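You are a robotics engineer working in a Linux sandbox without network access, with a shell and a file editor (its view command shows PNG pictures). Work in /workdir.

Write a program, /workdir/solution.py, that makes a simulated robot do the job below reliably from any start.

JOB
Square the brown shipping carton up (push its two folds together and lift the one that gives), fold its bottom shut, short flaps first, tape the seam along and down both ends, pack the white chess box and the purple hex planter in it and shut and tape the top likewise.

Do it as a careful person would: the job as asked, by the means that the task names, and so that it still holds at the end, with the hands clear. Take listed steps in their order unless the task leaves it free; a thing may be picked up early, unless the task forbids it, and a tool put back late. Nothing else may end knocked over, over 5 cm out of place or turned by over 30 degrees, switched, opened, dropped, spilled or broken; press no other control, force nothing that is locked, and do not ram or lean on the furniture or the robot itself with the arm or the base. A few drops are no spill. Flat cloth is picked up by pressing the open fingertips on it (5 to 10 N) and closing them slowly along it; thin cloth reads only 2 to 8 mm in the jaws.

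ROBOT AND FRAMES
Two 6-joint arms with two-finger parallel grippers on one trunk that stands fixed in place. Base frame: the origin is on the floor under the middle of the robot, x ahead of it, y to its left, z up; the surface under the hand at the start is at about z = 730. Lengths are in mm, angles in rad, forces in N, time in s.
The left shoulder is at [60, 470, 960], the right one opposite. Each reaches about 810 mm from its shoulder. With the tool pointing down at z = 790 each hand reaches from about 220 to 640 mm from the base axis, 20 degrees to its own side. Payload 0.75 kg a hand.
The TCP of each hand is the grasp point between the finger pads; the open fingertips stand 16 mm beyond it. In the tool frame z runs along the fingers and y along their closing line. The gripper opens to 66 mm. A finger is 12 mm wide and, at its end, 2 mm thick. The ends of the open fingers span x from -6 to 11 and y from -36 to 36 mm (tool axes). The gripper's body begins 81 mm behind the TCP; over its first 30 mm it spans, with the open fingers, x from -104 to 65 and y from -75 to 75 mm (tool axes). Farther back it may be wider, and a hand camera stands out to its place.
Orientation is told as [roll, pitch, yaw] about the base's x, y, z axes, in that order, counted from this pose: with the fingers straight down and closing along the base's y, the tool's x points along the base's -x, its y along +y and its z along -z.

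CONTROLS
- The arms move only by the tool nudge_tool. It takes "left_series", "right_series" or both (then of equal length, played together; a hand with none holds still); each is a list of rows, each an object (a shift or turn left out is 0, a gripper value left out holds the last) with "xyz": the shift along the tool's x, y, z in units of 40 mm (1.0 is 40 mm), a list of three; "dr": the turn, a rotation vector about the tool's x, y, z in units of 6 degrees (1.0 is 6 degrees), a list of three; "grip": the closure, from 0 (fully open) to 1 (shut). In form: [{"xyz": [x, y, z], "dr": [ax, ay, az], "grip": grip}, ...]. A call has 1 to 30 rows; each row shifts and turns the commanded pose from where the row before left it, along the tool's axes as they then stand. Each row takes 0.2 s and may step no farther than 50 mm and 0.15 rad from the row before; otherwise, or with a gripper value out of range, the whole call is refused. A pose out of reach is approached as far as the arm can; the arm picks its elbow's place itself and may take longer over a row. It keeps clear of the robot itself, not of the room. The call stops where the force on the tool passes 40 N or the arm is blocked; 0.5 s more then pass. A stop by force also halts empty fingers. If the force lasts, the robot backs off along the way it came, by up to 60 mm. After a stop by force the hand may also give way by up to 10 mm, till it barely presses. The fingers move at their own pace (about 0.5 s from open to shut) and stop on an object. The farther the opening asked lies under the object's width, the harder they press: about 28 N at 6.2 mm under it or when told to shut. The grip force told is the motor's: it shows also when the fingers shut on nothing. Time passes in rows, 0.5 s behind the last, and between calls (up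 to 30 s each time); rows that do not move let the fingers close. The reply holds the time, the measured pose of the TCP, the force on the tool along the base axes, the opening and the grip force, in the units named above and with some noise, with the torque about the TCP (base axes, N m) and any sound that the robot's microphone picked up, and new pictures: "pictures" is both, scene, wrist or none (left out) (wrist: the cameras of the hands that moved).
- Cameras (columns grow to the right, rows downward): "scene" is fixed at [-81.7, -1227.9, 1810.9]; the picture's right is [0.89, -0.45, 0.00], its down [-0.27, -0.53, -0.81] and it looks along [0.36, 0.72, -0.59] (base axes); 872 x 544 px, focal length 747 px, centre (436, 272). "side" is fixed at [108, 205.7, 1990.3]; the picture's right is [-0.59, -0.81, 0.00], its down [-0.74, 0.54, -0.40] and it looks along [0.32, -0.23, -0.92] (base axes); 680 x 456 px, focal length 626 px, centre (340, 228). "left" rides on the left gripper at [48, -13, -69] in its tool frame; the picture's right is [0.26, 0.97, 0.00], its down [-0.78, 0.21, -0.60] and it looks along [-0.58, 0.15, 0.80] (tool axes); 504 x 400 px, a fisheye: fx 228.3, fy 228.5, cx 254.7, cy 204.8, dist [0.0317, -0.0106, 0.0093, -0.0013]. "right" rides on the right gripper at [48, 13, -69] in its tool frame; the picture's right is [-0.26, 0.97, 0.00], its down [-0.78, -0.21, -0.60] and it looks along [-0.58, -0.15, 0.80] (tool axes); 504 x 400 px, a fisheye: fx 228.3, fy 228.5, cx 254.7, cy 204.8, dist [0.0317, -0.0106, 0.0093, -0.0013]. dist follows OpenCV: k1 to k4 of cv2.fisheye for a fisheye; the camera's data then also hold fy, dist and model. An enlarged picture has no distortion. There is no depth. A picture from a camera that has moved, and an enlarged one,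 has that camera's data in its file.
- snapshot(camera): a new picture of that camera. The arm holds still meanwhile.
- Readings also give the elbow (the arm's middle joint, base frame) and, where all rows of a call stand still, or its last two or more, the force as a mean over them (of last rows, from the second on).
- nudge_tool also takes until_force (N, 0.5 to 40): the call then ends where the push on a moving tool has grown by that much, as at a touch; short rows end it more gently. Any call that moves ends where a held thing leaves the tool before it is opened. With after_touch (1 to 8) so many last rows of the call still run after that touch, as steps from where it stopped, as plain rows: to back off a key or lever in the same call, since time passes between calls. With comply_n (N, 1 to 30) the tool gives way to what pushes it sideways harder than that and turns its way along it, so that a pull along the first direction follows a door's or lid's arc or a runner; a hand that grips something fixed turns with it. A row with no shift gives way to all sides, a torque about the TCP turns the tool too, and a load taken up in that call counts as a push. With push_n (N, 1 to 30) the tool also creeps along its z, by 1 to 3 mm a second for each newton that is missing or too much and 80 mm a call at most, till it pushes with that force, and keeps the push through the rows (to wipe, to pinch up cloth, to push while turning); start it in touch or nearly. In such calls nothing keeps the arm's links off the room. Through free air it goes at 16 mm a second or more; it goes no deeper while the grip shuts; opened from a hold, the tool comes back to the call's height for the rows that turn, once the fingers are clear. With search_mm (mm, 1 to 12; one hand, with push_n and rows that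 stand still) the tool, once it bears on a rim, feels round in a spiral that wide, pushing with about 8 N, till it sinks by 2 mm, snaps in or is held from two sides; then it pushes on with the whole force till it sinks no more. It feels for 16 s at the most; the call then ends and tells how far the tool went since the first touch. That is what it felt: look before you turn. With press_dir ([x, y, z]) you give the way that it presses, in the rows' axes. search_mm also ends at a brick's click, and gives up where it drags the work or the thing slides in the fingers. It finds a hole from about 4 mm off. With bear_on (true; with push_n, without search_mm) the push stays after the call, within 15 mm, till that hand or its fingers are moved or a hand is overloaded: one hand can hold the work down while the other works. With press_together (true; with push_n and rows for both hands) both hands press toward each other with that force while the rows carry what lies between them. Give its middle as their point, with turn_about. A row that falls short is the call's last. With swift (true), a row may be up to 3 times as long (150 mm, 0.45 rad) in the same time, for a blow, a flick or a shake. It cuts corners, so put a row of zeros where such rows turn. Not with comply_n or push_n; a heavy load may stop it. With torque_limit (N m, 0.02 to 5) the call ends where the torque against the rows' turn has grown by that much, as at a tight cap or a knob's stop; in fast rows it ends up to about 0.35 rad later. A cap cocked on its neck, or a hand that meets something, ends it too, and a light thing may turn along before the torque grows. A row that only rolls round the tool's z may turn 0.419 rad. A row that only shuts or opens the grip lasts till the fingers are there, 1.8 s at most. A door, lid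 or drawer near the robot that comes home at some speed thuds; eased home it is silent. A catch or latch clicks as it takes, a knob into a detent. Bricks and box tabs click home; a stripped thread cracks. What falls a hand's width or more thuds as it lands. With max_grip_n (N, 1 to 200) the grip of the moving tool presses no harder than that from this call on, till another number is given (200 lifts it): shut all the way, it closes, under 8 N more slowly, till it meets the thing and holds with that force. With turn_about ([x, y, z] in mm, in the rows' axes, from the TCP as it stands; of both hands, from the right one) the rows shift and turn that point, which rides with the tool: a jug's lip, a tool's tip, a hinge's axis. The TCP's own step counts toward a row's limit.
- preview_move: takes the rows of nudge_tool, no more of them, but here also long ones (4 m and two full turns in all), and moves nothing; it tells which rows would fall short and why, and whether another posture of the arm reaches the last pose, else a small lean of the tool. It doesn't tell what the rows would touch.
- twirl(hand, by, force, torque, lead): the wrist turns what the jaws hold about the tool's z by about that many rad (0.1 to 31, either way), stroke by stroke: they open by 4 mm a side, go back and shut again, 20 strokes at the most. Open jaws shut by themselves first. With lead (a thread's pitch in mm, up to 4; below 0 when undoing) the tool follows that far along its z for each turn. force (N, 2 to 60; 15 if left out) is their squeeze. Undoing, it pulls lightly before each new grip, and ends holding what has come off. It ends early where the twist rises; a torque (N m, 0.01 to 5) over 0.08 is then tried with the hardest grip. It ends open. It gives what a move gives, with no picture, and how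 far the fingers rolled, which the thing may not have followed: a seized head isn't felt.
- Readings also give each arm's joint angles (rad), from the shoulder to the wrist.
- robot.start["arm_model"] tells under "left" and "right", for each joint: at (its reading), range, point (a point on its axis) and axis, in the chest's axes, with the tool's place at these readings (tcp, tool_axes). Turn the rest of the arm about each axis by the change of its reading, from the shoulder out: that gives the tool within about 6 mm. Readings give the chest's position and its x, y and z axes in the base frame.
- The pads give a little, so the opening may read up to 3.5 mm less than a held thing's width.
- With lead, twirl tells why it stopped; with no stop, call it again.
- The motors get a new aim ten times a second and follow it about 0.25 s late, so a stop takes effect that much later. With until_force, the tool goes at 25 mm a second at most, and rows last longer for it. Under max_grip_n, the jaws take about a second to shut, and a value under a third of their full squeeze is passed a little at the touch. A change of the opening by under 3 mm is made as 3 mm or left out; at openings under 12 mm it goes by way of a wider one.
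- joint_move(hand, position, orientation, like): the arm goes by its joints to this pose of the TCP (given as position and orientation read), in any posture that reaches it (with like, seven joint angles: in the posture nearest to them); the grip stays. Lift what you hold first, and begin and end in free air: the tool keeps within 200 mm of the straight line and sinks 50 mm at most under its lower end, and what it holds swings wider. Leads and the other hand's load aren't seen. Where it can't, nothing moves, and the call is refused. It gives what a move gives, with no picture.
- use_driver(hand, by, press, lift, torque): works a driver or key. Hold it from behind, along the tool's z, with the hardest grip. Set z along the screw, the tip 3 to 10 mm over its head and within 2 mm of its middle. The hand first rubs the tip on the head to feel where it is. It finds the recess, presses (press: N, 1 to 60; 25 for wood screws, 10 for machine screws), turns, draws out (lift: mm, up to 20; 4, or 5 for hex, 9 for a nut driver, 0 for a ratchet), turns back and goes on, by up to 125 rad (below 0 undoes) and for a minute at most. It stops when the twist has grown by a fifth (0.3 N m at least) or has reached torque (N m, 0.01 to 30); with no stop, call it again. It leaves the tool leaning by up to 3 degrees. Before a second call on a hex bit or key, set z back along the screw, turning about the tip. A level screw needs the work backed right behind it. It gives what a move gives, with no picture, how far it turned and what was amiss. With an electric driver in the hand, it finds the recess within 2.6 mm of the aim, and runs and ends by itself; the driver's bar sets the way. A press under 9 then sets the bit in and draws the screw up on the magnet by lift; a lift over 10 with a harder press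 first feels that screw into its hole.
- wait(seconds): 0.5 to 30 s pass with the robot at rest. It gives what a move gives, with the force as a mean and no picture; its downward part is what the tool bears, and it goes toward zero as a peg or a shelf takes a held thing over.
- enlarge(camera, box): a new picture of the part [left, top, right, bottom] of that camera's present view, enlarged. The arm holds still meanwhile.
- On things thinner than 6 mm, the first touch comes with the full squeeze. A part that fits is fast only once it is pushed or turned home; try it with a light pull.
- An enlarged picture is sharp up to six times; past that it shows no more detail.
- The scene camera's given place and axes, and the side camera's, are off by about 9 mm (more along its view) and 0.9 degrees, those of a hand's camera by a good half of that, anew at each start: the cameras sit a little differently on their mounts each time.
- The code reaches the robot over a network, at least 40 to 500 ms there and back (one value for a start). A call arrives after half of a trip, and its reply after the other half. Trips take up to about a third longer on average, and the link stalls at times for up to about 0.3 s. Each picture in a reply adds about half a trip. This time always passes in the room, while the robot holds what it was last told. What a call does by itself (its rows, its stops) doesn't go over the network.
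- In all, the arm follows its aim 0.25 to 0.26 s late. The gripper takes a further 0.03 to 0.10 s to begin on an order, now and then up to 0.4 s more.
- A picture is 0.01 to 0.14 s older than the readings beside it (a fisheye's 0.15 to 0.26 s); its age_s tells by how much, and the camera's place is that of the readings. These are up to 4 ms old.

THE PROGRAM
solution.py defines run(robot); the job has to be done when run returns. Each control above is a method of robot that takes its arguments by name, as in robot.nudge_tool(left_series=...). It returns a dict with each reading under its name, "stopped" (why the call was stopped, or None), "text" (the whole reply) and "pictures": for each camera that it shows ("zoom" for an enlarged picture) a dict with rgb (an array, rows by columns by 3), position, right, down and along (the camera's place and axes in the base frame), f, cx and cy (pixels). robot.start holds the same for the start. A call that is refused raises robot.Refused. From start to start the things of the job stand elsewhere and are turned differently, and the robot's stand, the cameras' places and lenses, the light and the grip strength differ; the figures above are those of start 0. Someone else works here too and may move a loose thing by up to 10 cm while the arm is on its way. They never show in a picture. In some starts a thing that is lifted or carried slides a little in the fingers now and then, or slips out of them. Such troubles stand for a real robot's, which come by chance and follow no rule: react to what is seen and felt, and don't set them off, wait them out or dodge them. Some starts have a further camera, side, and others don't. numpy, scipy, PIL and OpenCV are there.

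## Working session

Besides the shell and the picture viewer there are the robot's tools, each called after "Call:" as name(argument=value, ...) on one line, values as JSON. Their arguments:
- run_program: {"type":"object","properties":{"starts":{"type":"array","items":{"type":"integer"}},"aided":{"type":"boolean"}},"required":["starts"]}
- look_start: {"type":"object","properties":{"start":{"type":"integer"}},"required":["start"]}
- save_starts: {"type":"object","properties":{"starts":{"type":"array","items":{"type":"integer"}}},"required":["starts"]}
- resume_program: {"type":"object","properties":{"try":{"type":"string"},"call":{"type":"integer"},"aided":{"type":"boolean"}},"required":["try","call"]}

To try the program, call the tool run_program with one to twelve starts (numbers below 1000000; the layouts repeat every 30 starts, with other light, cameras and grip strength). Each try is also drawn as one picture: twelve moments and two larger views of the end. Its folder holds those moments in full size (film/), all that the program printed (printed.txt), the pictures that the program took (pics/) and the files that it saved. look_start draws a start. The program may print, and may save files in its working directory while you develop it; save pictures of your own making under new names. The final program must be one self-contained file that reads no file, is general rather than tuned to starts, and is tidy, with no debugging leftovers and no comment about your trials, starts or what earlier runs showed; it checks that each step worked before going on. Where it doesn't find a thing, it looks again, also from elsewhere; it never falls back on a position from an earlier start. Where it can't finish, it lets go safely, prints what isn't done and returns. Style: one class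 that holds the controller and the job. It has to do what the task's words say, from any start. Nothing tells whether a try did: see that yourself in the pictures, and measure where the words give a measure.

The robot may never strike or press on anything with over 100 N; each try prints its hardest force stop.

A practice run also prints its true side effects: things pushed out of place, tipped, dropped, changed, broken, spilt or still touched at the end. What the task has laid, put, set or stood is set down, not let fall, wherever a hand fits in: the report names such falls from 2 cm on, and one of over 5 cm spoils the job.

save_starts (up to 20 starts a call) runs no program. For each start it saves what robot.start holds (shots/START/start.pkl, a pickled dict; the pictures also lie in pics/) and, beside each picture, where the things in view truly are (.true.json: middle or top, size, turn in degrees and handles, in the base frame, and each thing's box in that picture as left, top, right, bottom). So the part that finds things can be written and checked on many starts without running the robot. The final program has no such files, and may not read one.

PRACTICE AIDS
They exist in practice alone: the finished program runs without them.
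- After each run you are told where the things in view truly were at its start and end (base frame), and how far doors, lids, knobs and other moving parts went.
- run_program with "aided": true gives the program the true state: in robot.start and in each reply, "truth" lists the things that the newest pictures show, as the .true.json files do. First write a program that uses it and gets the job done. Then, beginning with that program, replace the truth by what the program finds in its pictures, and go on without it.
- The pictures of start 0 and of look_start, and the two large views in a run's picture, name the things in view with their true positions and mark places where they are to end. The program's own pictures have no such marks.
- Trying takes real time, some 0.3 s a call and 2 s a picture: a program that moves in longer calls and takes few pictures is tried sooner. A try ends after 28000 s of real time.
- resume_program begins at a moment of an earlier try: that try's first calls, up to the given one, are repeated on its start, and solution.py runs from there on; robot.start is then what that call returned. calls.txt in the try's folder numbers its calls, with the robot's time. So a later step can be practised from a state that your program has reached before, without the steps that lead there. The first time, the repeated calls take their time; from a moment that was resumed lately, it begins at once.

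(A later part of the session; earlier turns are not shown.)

```bash
cd /workdir; cat src/00_head.py src/10_arm.py
```

```text
"""Squares a flat carton, shuts and tapes its bottom, packs it, and shuts and tapes its top.

Lengths are in mm, forces in N; angles are in degrees unless they belong to a joint.
"""
from collections import namedtuple
from itertools import product
from types import SimpleNamespace

import cv2
import numpy as np
from scipy.spatial import ConvexHull
from scipy.spatial.distance import cdist
from scipy.spatial.transform import Rotation

X, Y, Z = np.eye(3)
LEVEL = np.array([1.0, 1.0, 0.0])
DOWN = np.diag([-1.0, 1.0, -1.0])
HANDS = ("left", "right")
TABLE = 730.0
Unfinished = RuntimeError

# A pose of the TCP, with the closure of the grip and the force with which the hand is to push there.
Way = namedtuple("Way", "p R grip push", defaults=(None, None))
# A convex body in its place, with the weights of log red, green and blue by which it stands out.
Part = namedtuple("Part", "body p R tint")
# The middle and axes of the carton (x along the long walls, y along the tube), the angle between its walls, and
# how far its flaps are folded: those at the -y and the +y end, each on the -x, +x, -z and +z wall.
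Carton = namedtuple("Carton", "p R angle flaps")


def vec(*values):
    return np.array(values if len(values) > 1 else values[0], float)


def norm(v):
    return float(np.linalg.norm(v))


def unit(v):
    return vec(v) / norm(v)


def sin(degrees):
    return np.sin(np.radians(degrees))


def cos(degrees):
    return np.cos(np.radians(degrees))


def wrap(degrees, period=360.0):
    return (degrees + period / 2) % period - period / 2


def heading(v):
    return float(np.degrees(np.arctan2(v[1], v[0])))


def toward(degrees):
    return vec(cos(degrees), sin(degrees), 0)


def spin(rotation_vector):
    return cv2.Rodrigues(vec(rotation_vector))[0]


def swing(axis, angles):
    """The rotations about a unit axis by any array of angles in rad."""
    K = np.cross(np.eye(3), axis)
    angles = np.asarray(angles)[..., None, None]
    return np.eye(3) + np.sin(angles) * K + (1 - np.cos(angles)) * (K @ K)


def turn(axis, degrees):
    return spin(unit(axis) * np.radians(degrees))


def twist(R):
    return Rotation.from_matrix(R).as_rotvec()


def frame(z, y):
    """The rotation whose z axis is z and whose y axis is as near to y as can be."""
    z = unit(z)
    y = unit(y - z * (y @ z))
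    return np.column_stack([np.cross(y, z), y, z])


def solid(corners, spacing=9.0, above=-np.inf):
    """A convex body: its faces, and points along its edges (above a height) with the two faces that meet at each."""
    hull = ConvexHull(vec(corners))
    samples = []
    for face, (triangle, neighbours) in enumerate(zip(hull.simplices, hull.neighbors)):
        for k, other in enumerate(neighbours):
            sides = hull.equations[[face, other]]
            if other > face and sides[0, :3] @ sides[1, :3] < 0.998:
                a, b = hull.points[np.delete(triangle, k)]
                count = round(norm(b - a) / spacing) if max(a[2], b[2]) > above else 0
                samples += [(a + (b - a) * (i + 0.5) / count, unit(b - a), sides) for i in range(count)]
    points, tangents, sides = map(np.array, zip(*samples))
    return SimpleNamespace(faces=np.unique(hull.equations.round(5), axis=0), half=np.abs(hull.points).max(0),
                           points=points, tangents=tangents, sides=sides)


def block(*size):
    return solid(vec(list(product((-0.5, 0.5), repeat=3))) * size)


def prism(radius, height, sides):
    return solid([toward(360 * k / sides) * radius + Z * z * height for k in range(sides) for z in (-0.5, 0.5)])


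class CartonPacker:
    """The controller of the two arms, the vision, and the job."""

    # ------------------------------------------------------------------ the arms

    SHOULDER = {"left": vec(60, 470, 960), "right": vec(60, -470, 960)}
    UPPER_ARM, FOREARM, HAND, ELBOW_OFFSET = 305.94, 300.0, 200.0, 0.1974
    JOINT_LOW = vec(-3.054, -1.815, 0.035, -3.054, -1.832, -3.054)
    JOINT_HIGH = vec(3.054, 1.2217, 3.106, 3.054, 2.199, 3.054)
    STIFFNESS = vec(43, 265, 227, 10.4, 37.1, 10.4)  # N m per rad
    FRICTION = vec(4.5, 10, 9.5, 3.5, 3, 6) / 1000  # rad by which a joint trails its aim
    UNBORNE = vec(0, 11, 6, 2, 3, 0)  # weight at the hand that each joint's motor doesn't make up for
    EFFORT = vec(450, 450, 350, 120, 160, 60)  # mm of way that a rad of each joint counts as
    FINGERTIP = vec(4, 0, 16)

    def __init__(self, robot):
        self.robot = robot
        self.reading = dict(robot.start)
        self.sounds = []
        self.errors = {h: np.zeros(12) for h in HANDS}  # of the six joints' readings, and of the camera's mount
        self.aim = {h: self.forward(h, self.angles(h)) for h in HANDS}
        self.goal = {h: Way(*self.pose(h)) for h in HANDS}
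        self.lead = {h: np.zeros(6) for h in HANDS}
        self.trim = {h: np.zeros(3) for h in HANDS}
        self.point = {h: self.FINGERTIP for h in HANDS}
        self.load = {h: None for h in HANDS}
        self.held = {h: np.zeros((0, 4)) for h in HANDS}
        self.adrift = set(HANDS)
        self.tone = {h: np.zeros(3) for h in HANDS}
        self.things = {}
        self.places = {}
        self.carton = None
        self.dice = np.random.default_rng(0)

    def links(self, hand, q):
        """The point and axis of each joint, and the pose of the TCP, at these joint angles."""
        side = 1 if hand == "right" else -1
        p, R, joints = self.SHOULDER[hand], np.eye(3), []
        chain = ((side * Z, 0, 0), (Y, self.ELBOW_OFFSET, self.UPPER_ARM), (Y, -self.ELBOW_OFFSET, self.FOREARM),
                 (side * Z, 0, 0), (Y, 0, 0), (side * Z, 0, self.HAND))
        for angle, (axis, offset, length) in zip(np.moveaxis(q, -1, 0), chain):
            joints.append((p, R @ axis))
            R = R @ (swing(axis, angle + offset) if angle.ndim else spin(axis * (angle + offset)))
            p = p + R[..., 2] * length
        return joints, p, R

    def forward(self, hand, q):
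        return self.links(hand, q)[1:]

    def joints(self, hand, p, R):
        """The joint angles for a pose of the TCP, or None where the arm is too short."""
        side = 1 if hand == "right" else -1
        w = p - R[:, 2] * self.HAND - self.SHOULDER[hand]
        bend = (w @ w - self.UPPER_ARM ** 2 - self.FOREARM ** 2) / (2 * self.UPPER_ARM * self.FOREARM)
        if abs(bend) > 0.985:
            return None
        elbow = np.arccos(bend)
        waist = np.arctan2(w[1], w[0])
        pitch = (np.arctan2(np.hypot(w[0], w[1]), w[2])
                 - np.arctan2(self.FOREARM * np.sin(elbow), self.UPPER_ARM + self.FOREARM * bend))
        M = (spin(Z * waist) @ spin(Y * (pitch + elbow))).T @ R
        return vec(side * waist, pitch - self.ELBOW_OFFSET, elbow + self.ELBOW_OFFSET,
                   side * np.arctan2(M[1, 2], M[0, 2]), np.arccos(np.clip(M[2, 2], -1, 1)),
                   side * np.arctan2(M[2, 1], -M[2, 0]))

    def spare(self, hand, q):
        """How far, in rad, these joint angles stay from their limits, from a straight elbow and from a wrist flip."""
        q = q - self.errors[hand][:6]
        return min((q - self.JOINT_LOW).min(), (self.JOINT_HIGH - q).min(), q[..., 4].min() - 0.15, q[..., 2].min() - 0.4)

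    def margin(self, hand, ways):
        """What the joints have to spare along these poses."""
        Q = [self.joints(hand, w[0], w[1]) for w in ways]
        if any(q is None for q in Q):
            return -9.0
        return -1.0 if len(Q) > 1 and np.abs(np.diff(Q, axis=0)).max() > 2.0 else self.spare(hand, vec(Q))

    def choose(self, hand, plans, ignore=None):
        """Of (cost, poses) plans, the poses that are cheapest once joint limits and nearby things are counted."""
        best = (np.inf, None)
        for cost, ways in sorted(plans, key=lambda plan: plan[0]):
            margin = self.margin(hand, ways) if cost < best[0] else -1
            if margin > 0.02:
                cost += 200 * max(0, 0.2 - margin)
                if ignore is not None:
                    gap = self.clearance(hand, vec([self.joints(hand, w.p, w.R) for w in ways]), ignore).min()
                    cost += 3 * max(0, 12 - gap)
                best = min(best, (cost, ways), key=lambda plan: plan[0])
        if best[1] is None:
            raise Unfinished(f"the {hand} hand has no posture for the next move")
        return best[1]

    def angles(self, hand):
        return np.delete(vec(self.reading[hand + "_joint angles"]), 2)

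    def true_angles(self, hand):
        return self.angles(hand) + self.errors[hand][:6]

    def pose(self, hand):
        """Where the TCP truly is, by the readings and their known errors."""
        return self.forward(hand, self.true_angles(hand))

    def tip(self, hand):
        p, R = self.pose(hand)
        return p + R @ self.point[hand]

    def width(self, hand):
        return self.reading[hand + "_width"]

    def call(self, name, **arguments):
        reply = getattr(self.robot, name)(**arguments)
        self.reading.update(reply)
        self.sounds += [line for line in reply.get("text", "").split("\n") if line.startswith("heard")]
        return reply

    def leverage(self, hand, q, point):
        """By how many rad each joint gives for each newton at a point of the tool."""
        joints, p, R = self.links(hand, q)
        return vec([np.cross(axis, p + R @ point - at) for at, axis in joints]) / 1000 / self.STIFFNESS[:, None]

    def sag(self, hand, q):
        """By how much the joints give under the arm's weight and its load."""
        sag = self.leverage(hand, q, -100 * Z)[:, 2] * self.UNBORNE
        if self.load[hand] is not None:
            sag += self.leverage(hand, q, self.load[hand][0])[:, 2] * self.load[hand][1]
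        return sag

    def felt(self, hand):
        """The force with which a hand pushes at its working point, going by how far its soft joints give."""
        q = self.true_angles(hand)
        give = self.joints(hand, *self.aim[hand]) - self.angles(hand) - self.sag(hand, q)
        slopes = self.leverage(hand, q, self.point[hand]) / self.FRICTION[:, None]
        return np.linalg.solve(slopes.T @ slopes + np.eye(3) / 100, slopes.T @ (give / self.FRICTION))

    def between(self, hand, a, b, share, by_joints):
        """The pose that lies this share of the way from a to b."""
        if by_joints:
            qa, qb = self.joints(hand, a.p, a.R), self.joints(hand, b.p, b.R)
            if qa is None or qb is None:
                raise Unfinished(f"the {hand} hand can't reach {b.p.round()}")
            p, R = self.forward(hand, qa + (qb - qa) * share)
        else:
            p, R = a.p + (b.p - a.p) * share, a.R @ spin(twist(a.R.T @ b.R) * share)
        pushes = [np.zeros(3) if w.push is None else w.push for w in (a, b)]
        return Way(p, R, b.grip, pushes[0] + (pushes[1] - pushes[0]) * share)

    def sample(self, routes, step, by_joints):
        """Cuts the hands' routes into equally many poses that lie at most step apart."""
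        poses = {h: [] for h in routes}
        last = {h: self.goal[h] for h in routes}
        for i in range(max(map(len, routes.values()))):
            ends = {h: Way(*route[min(i, len(route) - 1)]) for h, route in routes.items()}
            count = 1
            for h, end in ends.items():
                probe = [self.between(h, last[h], end, k / 6, by_joints) for k in range(7)]
                for a, b in zip(probe, probe[1:]):
                    count = max(count, 6 * norm(b.p - a.p) / step, 6 * norm(twist(a.R.T @ b.R)) / 0.135,
                                6 * norm(b.push - a.push) / 4)
            count = int(np.ceil(count - 1e-6))
            for h, end in ends.items():
                poses[h] += [self.between(h, last[h], end, (k + 1) / count, by_joints) for k in range(count)]
            last = ends
        return poses

    def aims(self, hand, poses):
        """What has to be commanded for the soft, sticking joints to pass through these poses."""
        before = self.joints(hand, self.goal[hand].p, self.goal[hand].R)
        lead, aims = self.lead[hand], []
        for way in poses:
            q = self.joints(hand, way.p, way.R)
            trimmed = self.joints(hand, way.p + self.trim[hand], way.R)
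            if q is None or trimmed is None or np.abs(q - before).max() > 1.2:
                raise Unfinished(f"the {hand} hand can't reach {way.p.round()}")
            lead = np.clip(lead + 4 * (q - before), -self.FRICTION, self.FRICTION)
            aimed = (trimmed - self.errors[hand][:6] + lead + self.sag(hand, q)
                     + self.leverage(hand, q, self.point[hand]) @ way.push)
            limited = np.clip(aimed, self.JOINT_LOW + 0.01, self.JOINT_HIGH - 0.01)
            if np.abs(limited - aimed).max() > 0.08:
                raise Unfinished(f"the {hand} hand can't reach {way.p.round()}")
            aims.append(Way(*self.forward(hand, limited), way.grip))
            before = q
        return aims, lead

    def move(self, left=None, right=None, step=42.0, by_joints=False, **options):
        """Moves one hand or both through the given poses; tells whether they got to the end."""
        routes = {h: r if isinstance(r, list) else [r] for h, r in zip(HANDS, (left, right)) if r is not None}
        poses = self.sample(routes, step, by_joints)
        planned = {h: self.aims(h, poses[h]) for h in routes}
        rows, reached = {h: [] for h in routes}, []
        last = {h: Way(*self.aim[h]) for h in routes}
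        for ends in zip(*(planned[h][0] for h in routes)):
            ends = dict(zip(routes, ends))
            count = int(1 + max(max(norm(e.p - last[h].p) / 49, norm(twist(last[h].R.T @ e.R)) / 0.148)
                                for h, e in ends.items()))
            for k in range(count):
                for h, end in ends.items():
                    a, b = last[h], self.between(h, last[h], end, 1 / (count - k), False)
                    row = {"xyz": (a.R.T @ (b.p - a.p) / 40).tolist(),
                           "dr": (np.degrees(twist(a.R.T @ b.R)) / 6).tolist()}
                    rows[h].append(row if b.grip is None else {**row, "grip": float(b.grip)})
                    last[h] = b
                reached.append(dict(last))
        for first in range(0, len(reached), 30):
            series = {h + "_series": rows[h][first:first + 30] for h in routes}
            reply = self.call("nudge_tool", **series, **options)
            if reply["stopped"] or "out of reach" in reply["text"] or "fell short" in reply["text"]:
                for h in routes:
                    self.aim[h], self.goal[h] = self.forward(h, self.angles(h)), Way(*self.pose(h))
                    self.lead[h], self.trim[h] = np.zeros(6), np.zeros(3)
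                    self.adrift.add(h)
                return False
            for h in routes:
                self.aim[h] = reached[first:first + 30][-1][h][:2]
        for h in routes:
            self.goal[h], self.lead[h] = poses[h][-1], planned[h][1]
        return True

    def anchor(self):
        """Commands a pose in absolute terms for each hand whose aim is no longer known exactly."""
        for hand in sorted(self.adrift):
            p, R = self.aim[hand]
            try:
                self.call("joint_move", hand=hand, position=p.tolist(),
                          orientation=Rotation.from_matrix(R @ DOWN).as_euler("xyz").tolist())
                self.adrift.discard(hand)
            except self.robot.Refused:
                continue

    def lag(self, hand):
        """How far the hand's working point still is from where it was sent."""
        return self.goal[hand].p + self.goal[hand].R @ self.point[hand] - self.tip(hand)

    def shifted(self, hand, by=(0, 0, 0), grip=None):
        return Way(self.goal[hand].p + vec(by), self.goal[hand].R, grip)

    def grip(self, hand, closure, force=200):
        return self.move(**{hand: self.goal[hand]._replace(grip=closure)}, max_grip_n=force)

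    def settle(self, hand, tolerance=2.0, axes=np.eye(3)):
        """Corrects the aim of a hand that is free along these axes till it is where it was sent."""
        for _ in range(3):
            lag = self.lag(hand) @ axes.T @ axes
            if norm(lag) < tolerance:
                return
            self.trim[hand] = np.clip(self.trim[hand] + lag, -15, 15)
            self.move(**{hand: self.goal[hand]})

    def at_tip(self, point, R, grip=None, push=None):
        """The pose that puts the middle of the fingertips at a point."""
        return Way(point - R @ self.FINGERTIP, R, grip, push)

    # ------------------------------------------------------------------ ways through the room

    # Balls (x, y, z, radius, in the tool's axes) that fill a shut hand; the first four move with the fingers.
    BALLS = vec((3, 4, 0, 16), (3, -4, 0, 16), (0, 22, -42, 25), (0, -22, -42, 25), (0, 58, -90, 25), (0, -58, -90, 25),
                (0, 0, -95, 30), (54, 0, -85, 20), (-82, 0, -105, 34), (-40, 0, -120, 30), (0, 0, -145, 38),
                (0, 0, -200, 45))
    ROOM = {"table": [Part(block(1400, 2000, 200), vec(400, 0, TABLE - 100), np.eye(3), None)],
            "platform": [Part(block(600, 1500, 300), vec(-110, 0, 690), np.eye(3), None)]}

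    def balls(self, hand, q, with_load=True):
        """Middles and radii of balls that fill the arm, the hand and what it holds."""
        joints, p, R = self.links(hand, q)
        local = np.vstack([self.BALLS, self.held[hand][:None if with_load else 0]])
        local[:4, 1] += np.sign(local[:4, 1]) * self.width(hand) / 2
        shoulder, elbow, wrist = (joints[k][0] for k in (1, 2, 4))
        arm = [wrist + (elbow - wrist) * share for share in (0.25, 0.5, 0.75, 1)] + [(elbow + shoulder) / 2]
        return (np.concatenate([p[..., None, :] + local[:, :3] @ np.swapaxes(R, -1, -2), np.stack(arm, -2)], -2),
                np.append(local[:, 3], np.full(len(arm), 48)))

    def clearance(self, hand, q, ignore=()):
        """How far the arm keeps from the room, the things in it and the other arm."""
        middles, radii = self.balls(hand, q)
        other = HANDS[hand == "left"]
        others, other_radii = self.balls(other, self.true_angles(other))
        gaps = [(cdist(middles.reshape(-1, 3), others) - other_radii - 12).min(1).reshape(middles.shape[:-1])]
        for part in (part for name, parts in {**self.ROOM, **self.things}.items() if name not in ignore for part in parts):
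            beyond = np.abs((middles - part.p) @ part.R) - part.body.half
            gaps.append(np.linalg.norm(np.maximum(beyond, 0), axis=-1) + np.minimum(beyond.max(-1), 0))
        return (np.min(gaps, 0) - radii).min(-1)

    def route(self, hand, way):
        """Joint angles on a short way to a pose that keeps clear of everything."""
        ends = [self.joints(hand, w.p, w.R) for w in (self.goal[hand], way)]
        if ends[0] is None or ends[1] is None:
            raise Unfinished(f"the {hand} hand can't reach {way.p.round()}")
        first, last = ends
        at_ends = self.clearance(hand, vec(ends))
        shares = np.linspace(0, 1, 9)[1:, None]

        def costs(vias):
            stops = np.concatenate([np.broadcast_to(first, (len(vias), 1, 6)), vias,
                                    np.broadcast_to(last, (len(vias), 1, 6))], 1)
            q = (stops[:, :-1, None] + np.diff(stops, axis=1)[:, :, None] * shares).reshape(len(vias), -1, 6)
            wanted = np.minimum(32, np.minimum(*(gap - 3 + 0.2 * np.linalg.norm((q - end) * self.EFFORT, axis=-1)
                                                 for gap, end in zip(at_ends, ends))))
            outreach = np.sin(q[..., 1] + self.ELBOW_OFFSET) + np.sin(q[..., 1] + q[..., 2])
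            lack = np.maximum(wanted - self.clearance(hand, q), 100 * (0.45 - outreach)).max(1).clip(0)
            return np.linalg.norm(np.diff(stops, axis=1) * self.EFFORT, axis=-1).sum(1) + 60 * lack, lack

        best = first + (last - first) * vec(1 / 3, 2 / 3)[:, None]
        if costs(best[None])[1][0] == 0:
            return [last]
        dice = self.dice
        low, high = np.maximum(self.JOINT_LOW + 0.15, vec(-9, -9, 0.6, -9, 0.3, -9)), self.JOINT_HIGH - 0.15
        for scale in (1, 1, 0.6, 0.4, 0.25, 0.15, 0.1):
            vias = best + scale * (dice.normal(size=(160, 2, 6)) + dice.normal(size=(160, 1, 6))) * 90 / self.EFFORT.clip(200)
            vias[:20] = vec(ends) + dice.normal(size=(20, 2, 6)) * 0.08 - vec(0, 0.3, 0, 0, 0, 0)
            vias = np.concatenate([best[None], np.clip(vias, low, high)])
            cost, lack = costs(vias)
            best = vias[cost.argmin()]
        if lack[cost.argmin()] > 14:
            raise Unfinished(f"the {hand} hand finds no free way to {way.p.round()}")
        return [*best, last]

    def travel(self, hand, way, step=42.0):
        """Takes a hand to a pose through free air."""
        self.trim[hand] = np.zeros(3)
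        for _ in range(3):
            ways = [Way(*self.forward(hand, q), way.grip) for q in self.route(hand, way)]
            if self.move(**{hand: ways}, by_joints=True, step=step):
                return
        raise Unfinished(f"the {hand} hand is held up on its way to {way.p.round()}")
```

```bash
cd /workdir; cat src/70_tape.py; cat dev/hook.py
```

```text
    # ------------------------------------------------------------------ the tape

    END = LENGTH / 2 + PLY
    # For each pass over a stretch of the seam: how far beside it the roller aims, and how much harder it presses.
    PASSES = ((0, 1), (8, 1), (-8, 1.1), (0, 1.25), (15, 1.25), (-15, 1.25))

    def take_gun(self):
        """Grasps the gun by the front of its handle and lifts it; gives the hand's pose at the table."""
        self.find("tape gun", "right")
        grips = [(3 * abs(skew) + 3 * abs(tilt - 40),
                  Way(vec(-78, -26.4, 27), turn(Z, skew) @ turn(Y, -tilt) @ DOWN @ turn(Z, 180)))
                 for skew in range(-12, 13, 2) for tilt in (28, 32, 36, 40)]
        grip, lifted = self.take("tape gun", "right", grips, lambda place: [(0, [Way(place.p + Z * 110, place.R)])])
        home = self.goal["right"]
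        self.in_hand(grip)
        self.move(right=lifted, step=12)
        self.see_gun()
        return home

    def put_gun(self, home):
        """Lays the gun down, nose first, where it was taken from."""
        self.travel("right", Way(home.p + Z * 110, home.R), 25)
        self.move(right=Way(home.p - Z * 3, home.R), step=8)
        self.note("tape gun", *self.places["tape gun"][:2])
        self.let_go("right")

    def in_hand(self, grip, free=True):
        """Notes how the gun lies in the right hand; while it hangs free, the hand's tilt is to follow its swivel."""
        self.gun = grip
        self.bear("tape gun", "right", grip)
        self.point["right"], self.load["right"] = (self.ROLLER - grip.p) @ grip.R, ((Z * 29 - grip.p) @ grip.R, 1)
        if free:
            self.swivel = np.degrees(np.arctan2(grip.R[0, 2], -grip.R[2, 2]))

    def see_gun(self, free=True):
        """Measures how the gun lies in the right hand, where it swivels, twists and slides."""
        view = self.look("right")
        camera = self.mount("right", self.errors["right"][6:])

        def grip(x):
            return Way(self.gun.p + x[:3], spin(np.radians(x[3:])) @ self.gun.R)

        def stage(x):
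            p, R = grip(x)[:2]
            return [(camera, self.placed("tape gun", -p @ R, R.T))]

        found = max((self.fit([view], stage, vec(0, 0, 0, 0, *turned), vec(6, 1.5, 4, 4, 10, 5), (32, 24, 16, 10, 6, 4, 3))
                     for turned in ((0, 0), (-12, 0), (12, 0), (0, 7), (0, -7))[:5 if free else 1]),
                    key=lambda found: found.count)
        if found.share > 0.45:
            self.in_hand(grip(found.x), free)
        return found

    def track_carton(self):
        """Follows the carton, which gives on its flaps, with the hand that holds it."""
        found = self.fit_carton([self.look("left")], self.carton, reaches=(40, 32, 24, 16, 10, 6, 4))
        if found.share > 0.6 and found.count > 15:
            self.note_carton(found.carton)
        else:
            self.note_carton(self.carton)

    def station(self, s, pitch, force=0, gap=0, aside=0):
        """The right hand's pose with the roller on the seam, s from its middle; past the ends, s runs down the walls.

        Pitch is how far the gun's nose points back along the seam.
        """
        middle, along, across = self.rim()
        down = max(abs(s) - self.END, 0)
        out = along * np.sign(s) if down else Z
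        roller = (middle + along * np.clip(s, -self.END, self.END) + across * aside + Z * (self.PLY - down)
                  + out * (self.ROLLER_RADIUS + gap))
        nose, back = -Z * cos(pitch) - along * sin(pitch), Z * sin(pitch) - along * cos(pitch)
        R = frame(across * cos(self.swivel) + nose * sin(self.swivel), -back)
        return Way(roller - R @ self.point["right"], R, None, -out * force)

    def hover(self, *stations):
        """Takes the roller through stations (s, pitch, gap) that lie off the card."""
        self.trim["right"] = np.zeros(3)
        self.move(right=[self.station(s, pitch, 0, gap) for s, pitch, gap in stations], step=12)

    def touch_down(self, s, pitch, force, aside):
        """Presses the roller on a station; gives the force that is felt just before the touch."""
        self.see_gun()
        self.track_carton()
        self.move(right=self.station(s, pitch, 0, 20, aside), step=12)
        self.settle("right")
        self.move(right=self.station(s, pitch, 0, 12, aside), step=5)
        self.settle("right", axes=self.rim()[2][None])
        self.sounds, idle = [], self.felt("right")
        self.move(right=self.station(s, pitch, 0, -4, aside), step=5)
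        self.roller("touch")
        for _ in range(3):
            if not self.rips():
                self.roll(s, pitch, force, aside, idle)
        return idle

    def roll(self, s, pitch, force, aside, idle):
        """Rolls on to a station, and corrects track and force from there on; tells whether the roller is on the card."""
        way = self.station(s, pitch, force, -4, aside)
        if not self.move(right=way, step=5):
            return False
        self.see_gun(free=False)
        inward, lag = unit(way.push), self.lag("right")
        amend = lag - inward * (lag @ inward)
        if abs(s) > self.END:
            slopes = self.leverage("right", self.true_angles("right"), self.point["right"]) @ inward
            amend += inward * 700 * (self.STIFFNESS @ slopes ** 2) * (force - (self.felt("right") - idle) @ inward)
        self.trim["right"] = np.clip(self.trim["right"] + 0.6 * amend, -25, 25)
        self.roller(f"{s:.0f}")
        return lag @ inward > -10

    def rips(self):
        """How often tape has been heard coming off the roll: once for each short stretch that sticks."""
        return sum(sound.count("rip") for sound in self.sounds)

    def hold_flaps(self):
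        """Presses both long flaps level, with one open finger on each."""
        middle, along, across = self.rim()
        above, *pressing = self.choose("left", [
            (0, [self.at_tip(middle + along * 50 + Z * height, R, 0, -Z * force)
                 for height, force in ((75, 0), (48, 0), (36, 8), (24, 14), (12, 20), (4, 26))])
            for R in (frame(-along * sin(37) - Z * cos(37), side * across) for side in (1, -1)) if R[2, 0] < 0])
        self.travel("left", above)
        self.move(left=pressing[0], step=15)
        self.settle("left", 1.5)
        self.move(left=pressing[1:], step=8)
        for wall in (2, 3):
            self.expect(wall, 89)

    def hold_side(self):
        """Presses on the carton beside the seam, out of the gun's way."""
        middle, along, across = self.rim()
        spot, ahead = middle + along * 65 + across * 54 + Z * self.PLY, -0.46 * along - 0.89 * across
        above, near, *pressing = self.choose("left", [
            (0, [self.at_tip(spot + Z * height, frame(ahead * sin(58) - Z * cos(58), side * np.cross(Z, ahead)), 1, -Z * force)
                 for height, force in ((60, 0), (18, 0), (-1, 0), (-1, 12))]) for side in (1, -1)])
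        self.move(left=[self.shifted("left", by) for by in (Z * 10, Z * 50 + along * 50)], step=15)
        self.travel("left", above)
        self.move(left=near, step=15)
        self.settle("left")
        self.move(left=pressing, step=8)

    def tape_wall(self, stations, pitch):
        for aside, harder in self.PASSES:
            self.hover((stations[0], pitch, 20))
            idle = self.touch_down(stations[0], pitch, 2.6 * harder, aside)
            for count, s in enumerate(stations[1:]):
                self.roll(s, pitch, 2.6 * harder, aside, idle)
                if self.rips() >= 3:
                    return s
                if count and not self.rips():
                    break
            self.hover((s, pitch, 20))
        raise Unfinished("the tape doesn't stick on an end wall")

    def tape_seam(self):
        """Rolls along the seam; the left hand makes way once enough tape holds the flaps."""
        in_the_way = True
        for count, (aside, harder) in enumerate(self.PASSES):
            s = -98 - min(2 * count, 6)
            self.hover((s, 10, 22))
            idle = self.touch_down(s, 10, 7 * harder, aside)
            while s < 104 and (s < 88 or self.rips() < 12):
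                s += 13 if s < 70 else 6
                if not self.roll(s, 10, (7 if in_the_way else 5.5) * harder, aside, idle):
                    break
                if in_the_way and s > -12:
                    if self.rips() < 5:
                        break
                    self.mark("half")
                    self.hold_side()
                    self.track_carton()
                    in_the_way = False
            self.hover((s, 10, 22))
            if self.rips() >= 12:
                return
        raise Unfinished("the tape doesn't stick along the seam")

    def tape(self):
        ready = self.station(-125, -45, 0, 70)
        _, along, across = self.rim()
        self.travel("right", Way(ready.p + Z * 10 - across * 120, turn(along, 35) @ ready.R), 25)
        self.see_gun()
        self.hover((-125, -45, 60))
        self.tape_wall(np.arange(-156, -109, 9), -55)
        self.hover((-115, -55, 8), (-109, -45, 22), (-108, -25, 22))
        self.tape_seam()
        self.mark("seam")
        self.hover((108, 40, 22), (109, 55, 22))
        s = self.tape_wall(np.arange(118, 164, 9), 62)
        self.mark("whole")
        for pitch in (52, 44, 36, 30, 24, 18):
            self.move(right=self.station(s, pitch, 2.5), step=8)
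            self.roller(f"cut {pitch}")
        self.hover((s, 35, 25), (109, 35, 40), (100, 25, 70))
        self.roller("off")

# ---- development only
import sys, os, json, pickle, time, copy, glob, traceback
sys.path.insert(0,'/workdir/dev')
import lib as L
from lib import I, log, A
np.set_printoptions(precision=2, suppress=True, linewidth=200)
def pack(o):
    if isinstance(o,tuple) and hasattr(o,'_fields'): return ('#'+type(o).__name__,[pack(x) for x in o])
    if isinstance(o,dict): return {k:pack(v) for k,v in o.items()}
    if isinstance(o,list): return [pack(x) for x in o]
    return copy.deepcopy(o)
def unpack(o):
    if isinstance(o,tuple) and len(o)==2 and isinstance(o[0],str) and o[0][0]=='#': return globals()[o[0][1:]](*map(unpack,o[1]))
    if isinstance(o,dict): return {k:unpack(v) for k,v in o.items()}
    if isinstance(o,list): return [unpack(x) for x in o]
    return o
class Dev(CartonPacker):
    SKIP=('robot','reading','truth','fresh','n','states','t0','tag')
    def __init__(s,robot):
        s.truth={}; s.fresh={}; s.n=0; s.states=[]; s.t0=time.time(); s.absorb(robot.start); s.tag=''
        CartonPacker.__init__(s,robot)
    def restore(s,run,tag=None):
        M=[m for f in glob.glob(f'/workdir/runs/{run}*/marks.pkl') for m in pickle.load(open(f,'rb')) if tag in (None,m[0])]
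        t,clock,q,d=min(M,key=lambda m:abs(m[1]-s.reading['clock'])+20*norm(m[2]-np.r_[s.angles('left'),s.angles('right')]))
        s.__dict__.update(unpack(d)); log('restored',t,round(clock-s.reading['clock'],1))
    def mark(s,tag):
        s.states.append((tag,s.reading['clock'],np.r_[s.angles('left'),s.angles('right')],pack({k:v for k,v in s.__dict__.items() if k not in s.SKIP})))
        pickle.dump(s.states,open('marks.pkl','wb')); log(f"[{s.n} t={s.reading['clock']:.1f}] ==== {tag} (real {time.time()-s.t0:.0f})")
    def absorb(s,r):
        if r.get('truth'):
            s.fresh={L.short(t['name']):t for t in r['truth']}; s.truth.update(s.fresh)
    def call(s,name,**k):
        s.n+=1; r=CartonPacker.call(s,name,**k); s.absorb(r)
        for l in r.get('text','').split('\n'):
            if (l.startswith('heard') and 'rip' not in l) or 'out of reach' in l or 'fell short' in l: log('   ',l[:150],f"t={s.reading['clock']:.1f}")
        if r.get('stopped'): log(f"    STOP t={s.reading['clock']:.1f}",r['stopped'][:110])
        if r.get('pictures'):
            with open('shots.txt','a') as f: print(json.dumps({'n':s.n,'clock':s.reading['clock'],'cams':list(r['pictures']),'pose':{h:[s.reading[h+k] for k in ('_position','_orientation','_width')] for h in HANDS},'q':{h:s.angles(h) for h in HANDS},'errors':s.errors,'truth':r.get('truth')},default=lambda a:np.asarray(a).tolist()),file=f)
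        return r
    def box(s): return L.true_box(s.fresh)[:4]
    def theta(s): return L.true_box(s.fresh)[4]
    folds=L.Ctl.angles
    def st(s,tag='',hands=HANDS):
        out=f"[{s.n} t={s.reading['clock']:.1f}] {tag}"
        for h in hands: out+=f" |{h[0]} p{I(s.pose(h)[0])} lag{I(s.lag(h))} w{s.width(h):.0f}"
        log(out)
    def bs(s,tag,hands=HANDS):
        c,u,v,w=s.box(); s.st(f"{tag} {s.folds()} c{I(c)} u{I(u*100)} v{I(v*100)}",hands)
    FULL={'chess box':'white chess box','planter':'purple hex planter','tape gun':'blue tape gun'}
    off=np.zeros(3)
    def locate(s,name,views,near=None):
        ok=CartonPacker.locate(s,name,views,near); t=s.truth.get(s.FULL[name]); out=f'  locate {name[:5]} {ok}'
        if ok and t:
            P=s.places[name]; p=vec(t['centre'])+(turn(Z,t['yaw'])@vec(35.5,8.5,0) if name=='tape gun' else 0)
            out+=f" at{I(P.p[:2])} err{I((P.p-p-s.off)[:2])} {wrap(heading(P.R[:,0])-t['yaw']+30*(name=='planter'),60 if name=='planter' else 180):.0f}"
        log(out); return ok
    def fit_carton(s,views,guess,*a,**k):
        f=CartonPacker.fit_carton(s,views,guess,*a,**k); K=f.carton; out=f"  carton {f.share:.2f}/{f.count} at{I(K.p)} az{heading(K.R[:,0]):.0f} w{K.angle:.0f} {I(K.flaps[0])}{I(K.flaps[1])}"
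        if s.fresh:
            p,u,v,w=s.box(); out+=f" err{I(K.p-p-s.off)} {wrap(heading(K.R[:,0])-heading(u)):.1f} true {s.folds()}"+(f" tilt{np.degrees(np.arccos(np.abs(vec(u[2],v[2],w[2])).max())):.0f}" if np.abs(vec(u[2],v[2],w[2])).max()<.999 else '')
        s.fits=getattr(s,'fits',0)+1; s.lastfit=out; return f
    def note_carton(s,K):
        CartonPacker.note_carton(s,K)
        if getattr(s,'fits',0): log(s.lastfit+(f' ({s.fits} fits)' if s.fits>1 else '')); s.fits=0
    def probe(s,tag,hand='right'):
        s.call('snapshot',camera='scene'); s.bs(tag)
    def take_stock(s):
        CartonPacker.take_stock(s); s.off=(s.carton.p-L.true_box(s.truth)[0])*LEVEL; log('offset',s.off)
START=int(__import__('re').findall(r'start(\d+)',os.getcwd()+' start0')[0])
def run(robot):
    s=Dev(robot)
    try: test(s)
    except Exception: log(''.join(l for l in traceback.format_exc().splitlines(1) if '~~' not in l and '^^' not in l)[-330:],getattr(s,'lastfit',''))
    log(f"[{s.n} t={s.reading['clock']:.1f}] end (real {time.time()-s.t0:.0f})")
from scipy.optimize import least_squares
def gun_true(s):
    g=s.truth['blue tape gun']; G0=s.pose('right')[1]@s.gun.R.T; d=A(g['handles'][0])-A(g['centre'])
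    def f(w):
        G=spin(w)@G0
        return np.r_[G@A(-93.3,-18.4,0)-d,(np.degrees(np.arccos(G[2,2]))-g['tilt'])*1.5,w*3]
    G=spin(least_squares(f,np.zeros(3)).x)@G0
    return A(g['centre'])+s.off+G@(A(35.5,8.5,-29)+s.ROLLER),G
def roller(s,tag=''):
    r,G=gun_true(s); p,u,v,w=L.true_box(s.truth)[:4]; _,e,n=s.rim(); e=unit(u*LEVEL)*np.sign(u@e); n=np.cross(e,Z); F=np.array([e,n,Z]); top=p+s.off+Z*54.3
    rips=s.rips()
    log(f"{tag} rol{I(F@(r-top))} err{I(F@(s.tip('right')-r))} lag{I(F@s.lag('right'))} tr{I(F@s.trim['right'])}{' F%.1f'%(e@s.felt('right')) if abs(e@(r-top))>112 else ''} g{np.degrees(np.arctan2(-G[:,0]@e,-G[2,0])):.0f} ax{G[2,2]*57:.0f} c{I(F[:2]@(top-s.rim()[0]))} {s.folds()[4:].split(' T')[0] if s.upper_end()==0 else s.folds()[s.folds().find('T'):]} t{np.degrees(np.arcsin(s.gun.R[0,2])):.0f} R{rips}{'' if 'blue tape gun' in s.fresh else '?'}")
Dev.roller=roller
def see_gun(s,free=True):
    f=CartonPacker.see_gun(s,free)
    if not free and f.share>.55: return f
    r,G=gun_true(s); e=np.degrees(twist((s.pose('right')[1]@s.gun.R.T).T@G))
    log(f"  gun {f.share:.2f}/{f.count} p{I(s.gun.p)} tilt{np.degrees(np.arcsin(s.gun.R[0,2])):.0f} err{I((s.tip('right')-r)@G)} rot{I(e)} lag{I(s.lag('right'))}"); return f
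Dev.see_gun=see_gun

def give(s,h='right'): return (1000*(s.joints(h,*s.aim[h])-s.angles(h)-s.sag(h,s.true_angles(h)))).round(0)
def zoom(s,cam,p,size):
    P=s.call('snapshot',camera=cam)['pictures'][cam]; d=np.array([P[k] for k in ('right','down','along')])@(vec(p)-P['position']); u=vec(P['cx'],P['cy'])+P['f']*d[:2]/d[2]; r=P['f']*size/d[2]
    s.call('enlarge',camera=cam,box=[int(a) for a in (u[0]-r,u[1]-r*.75,u[0]+r,u[1]+r*.75)])
Dev.zoom=zoom
```

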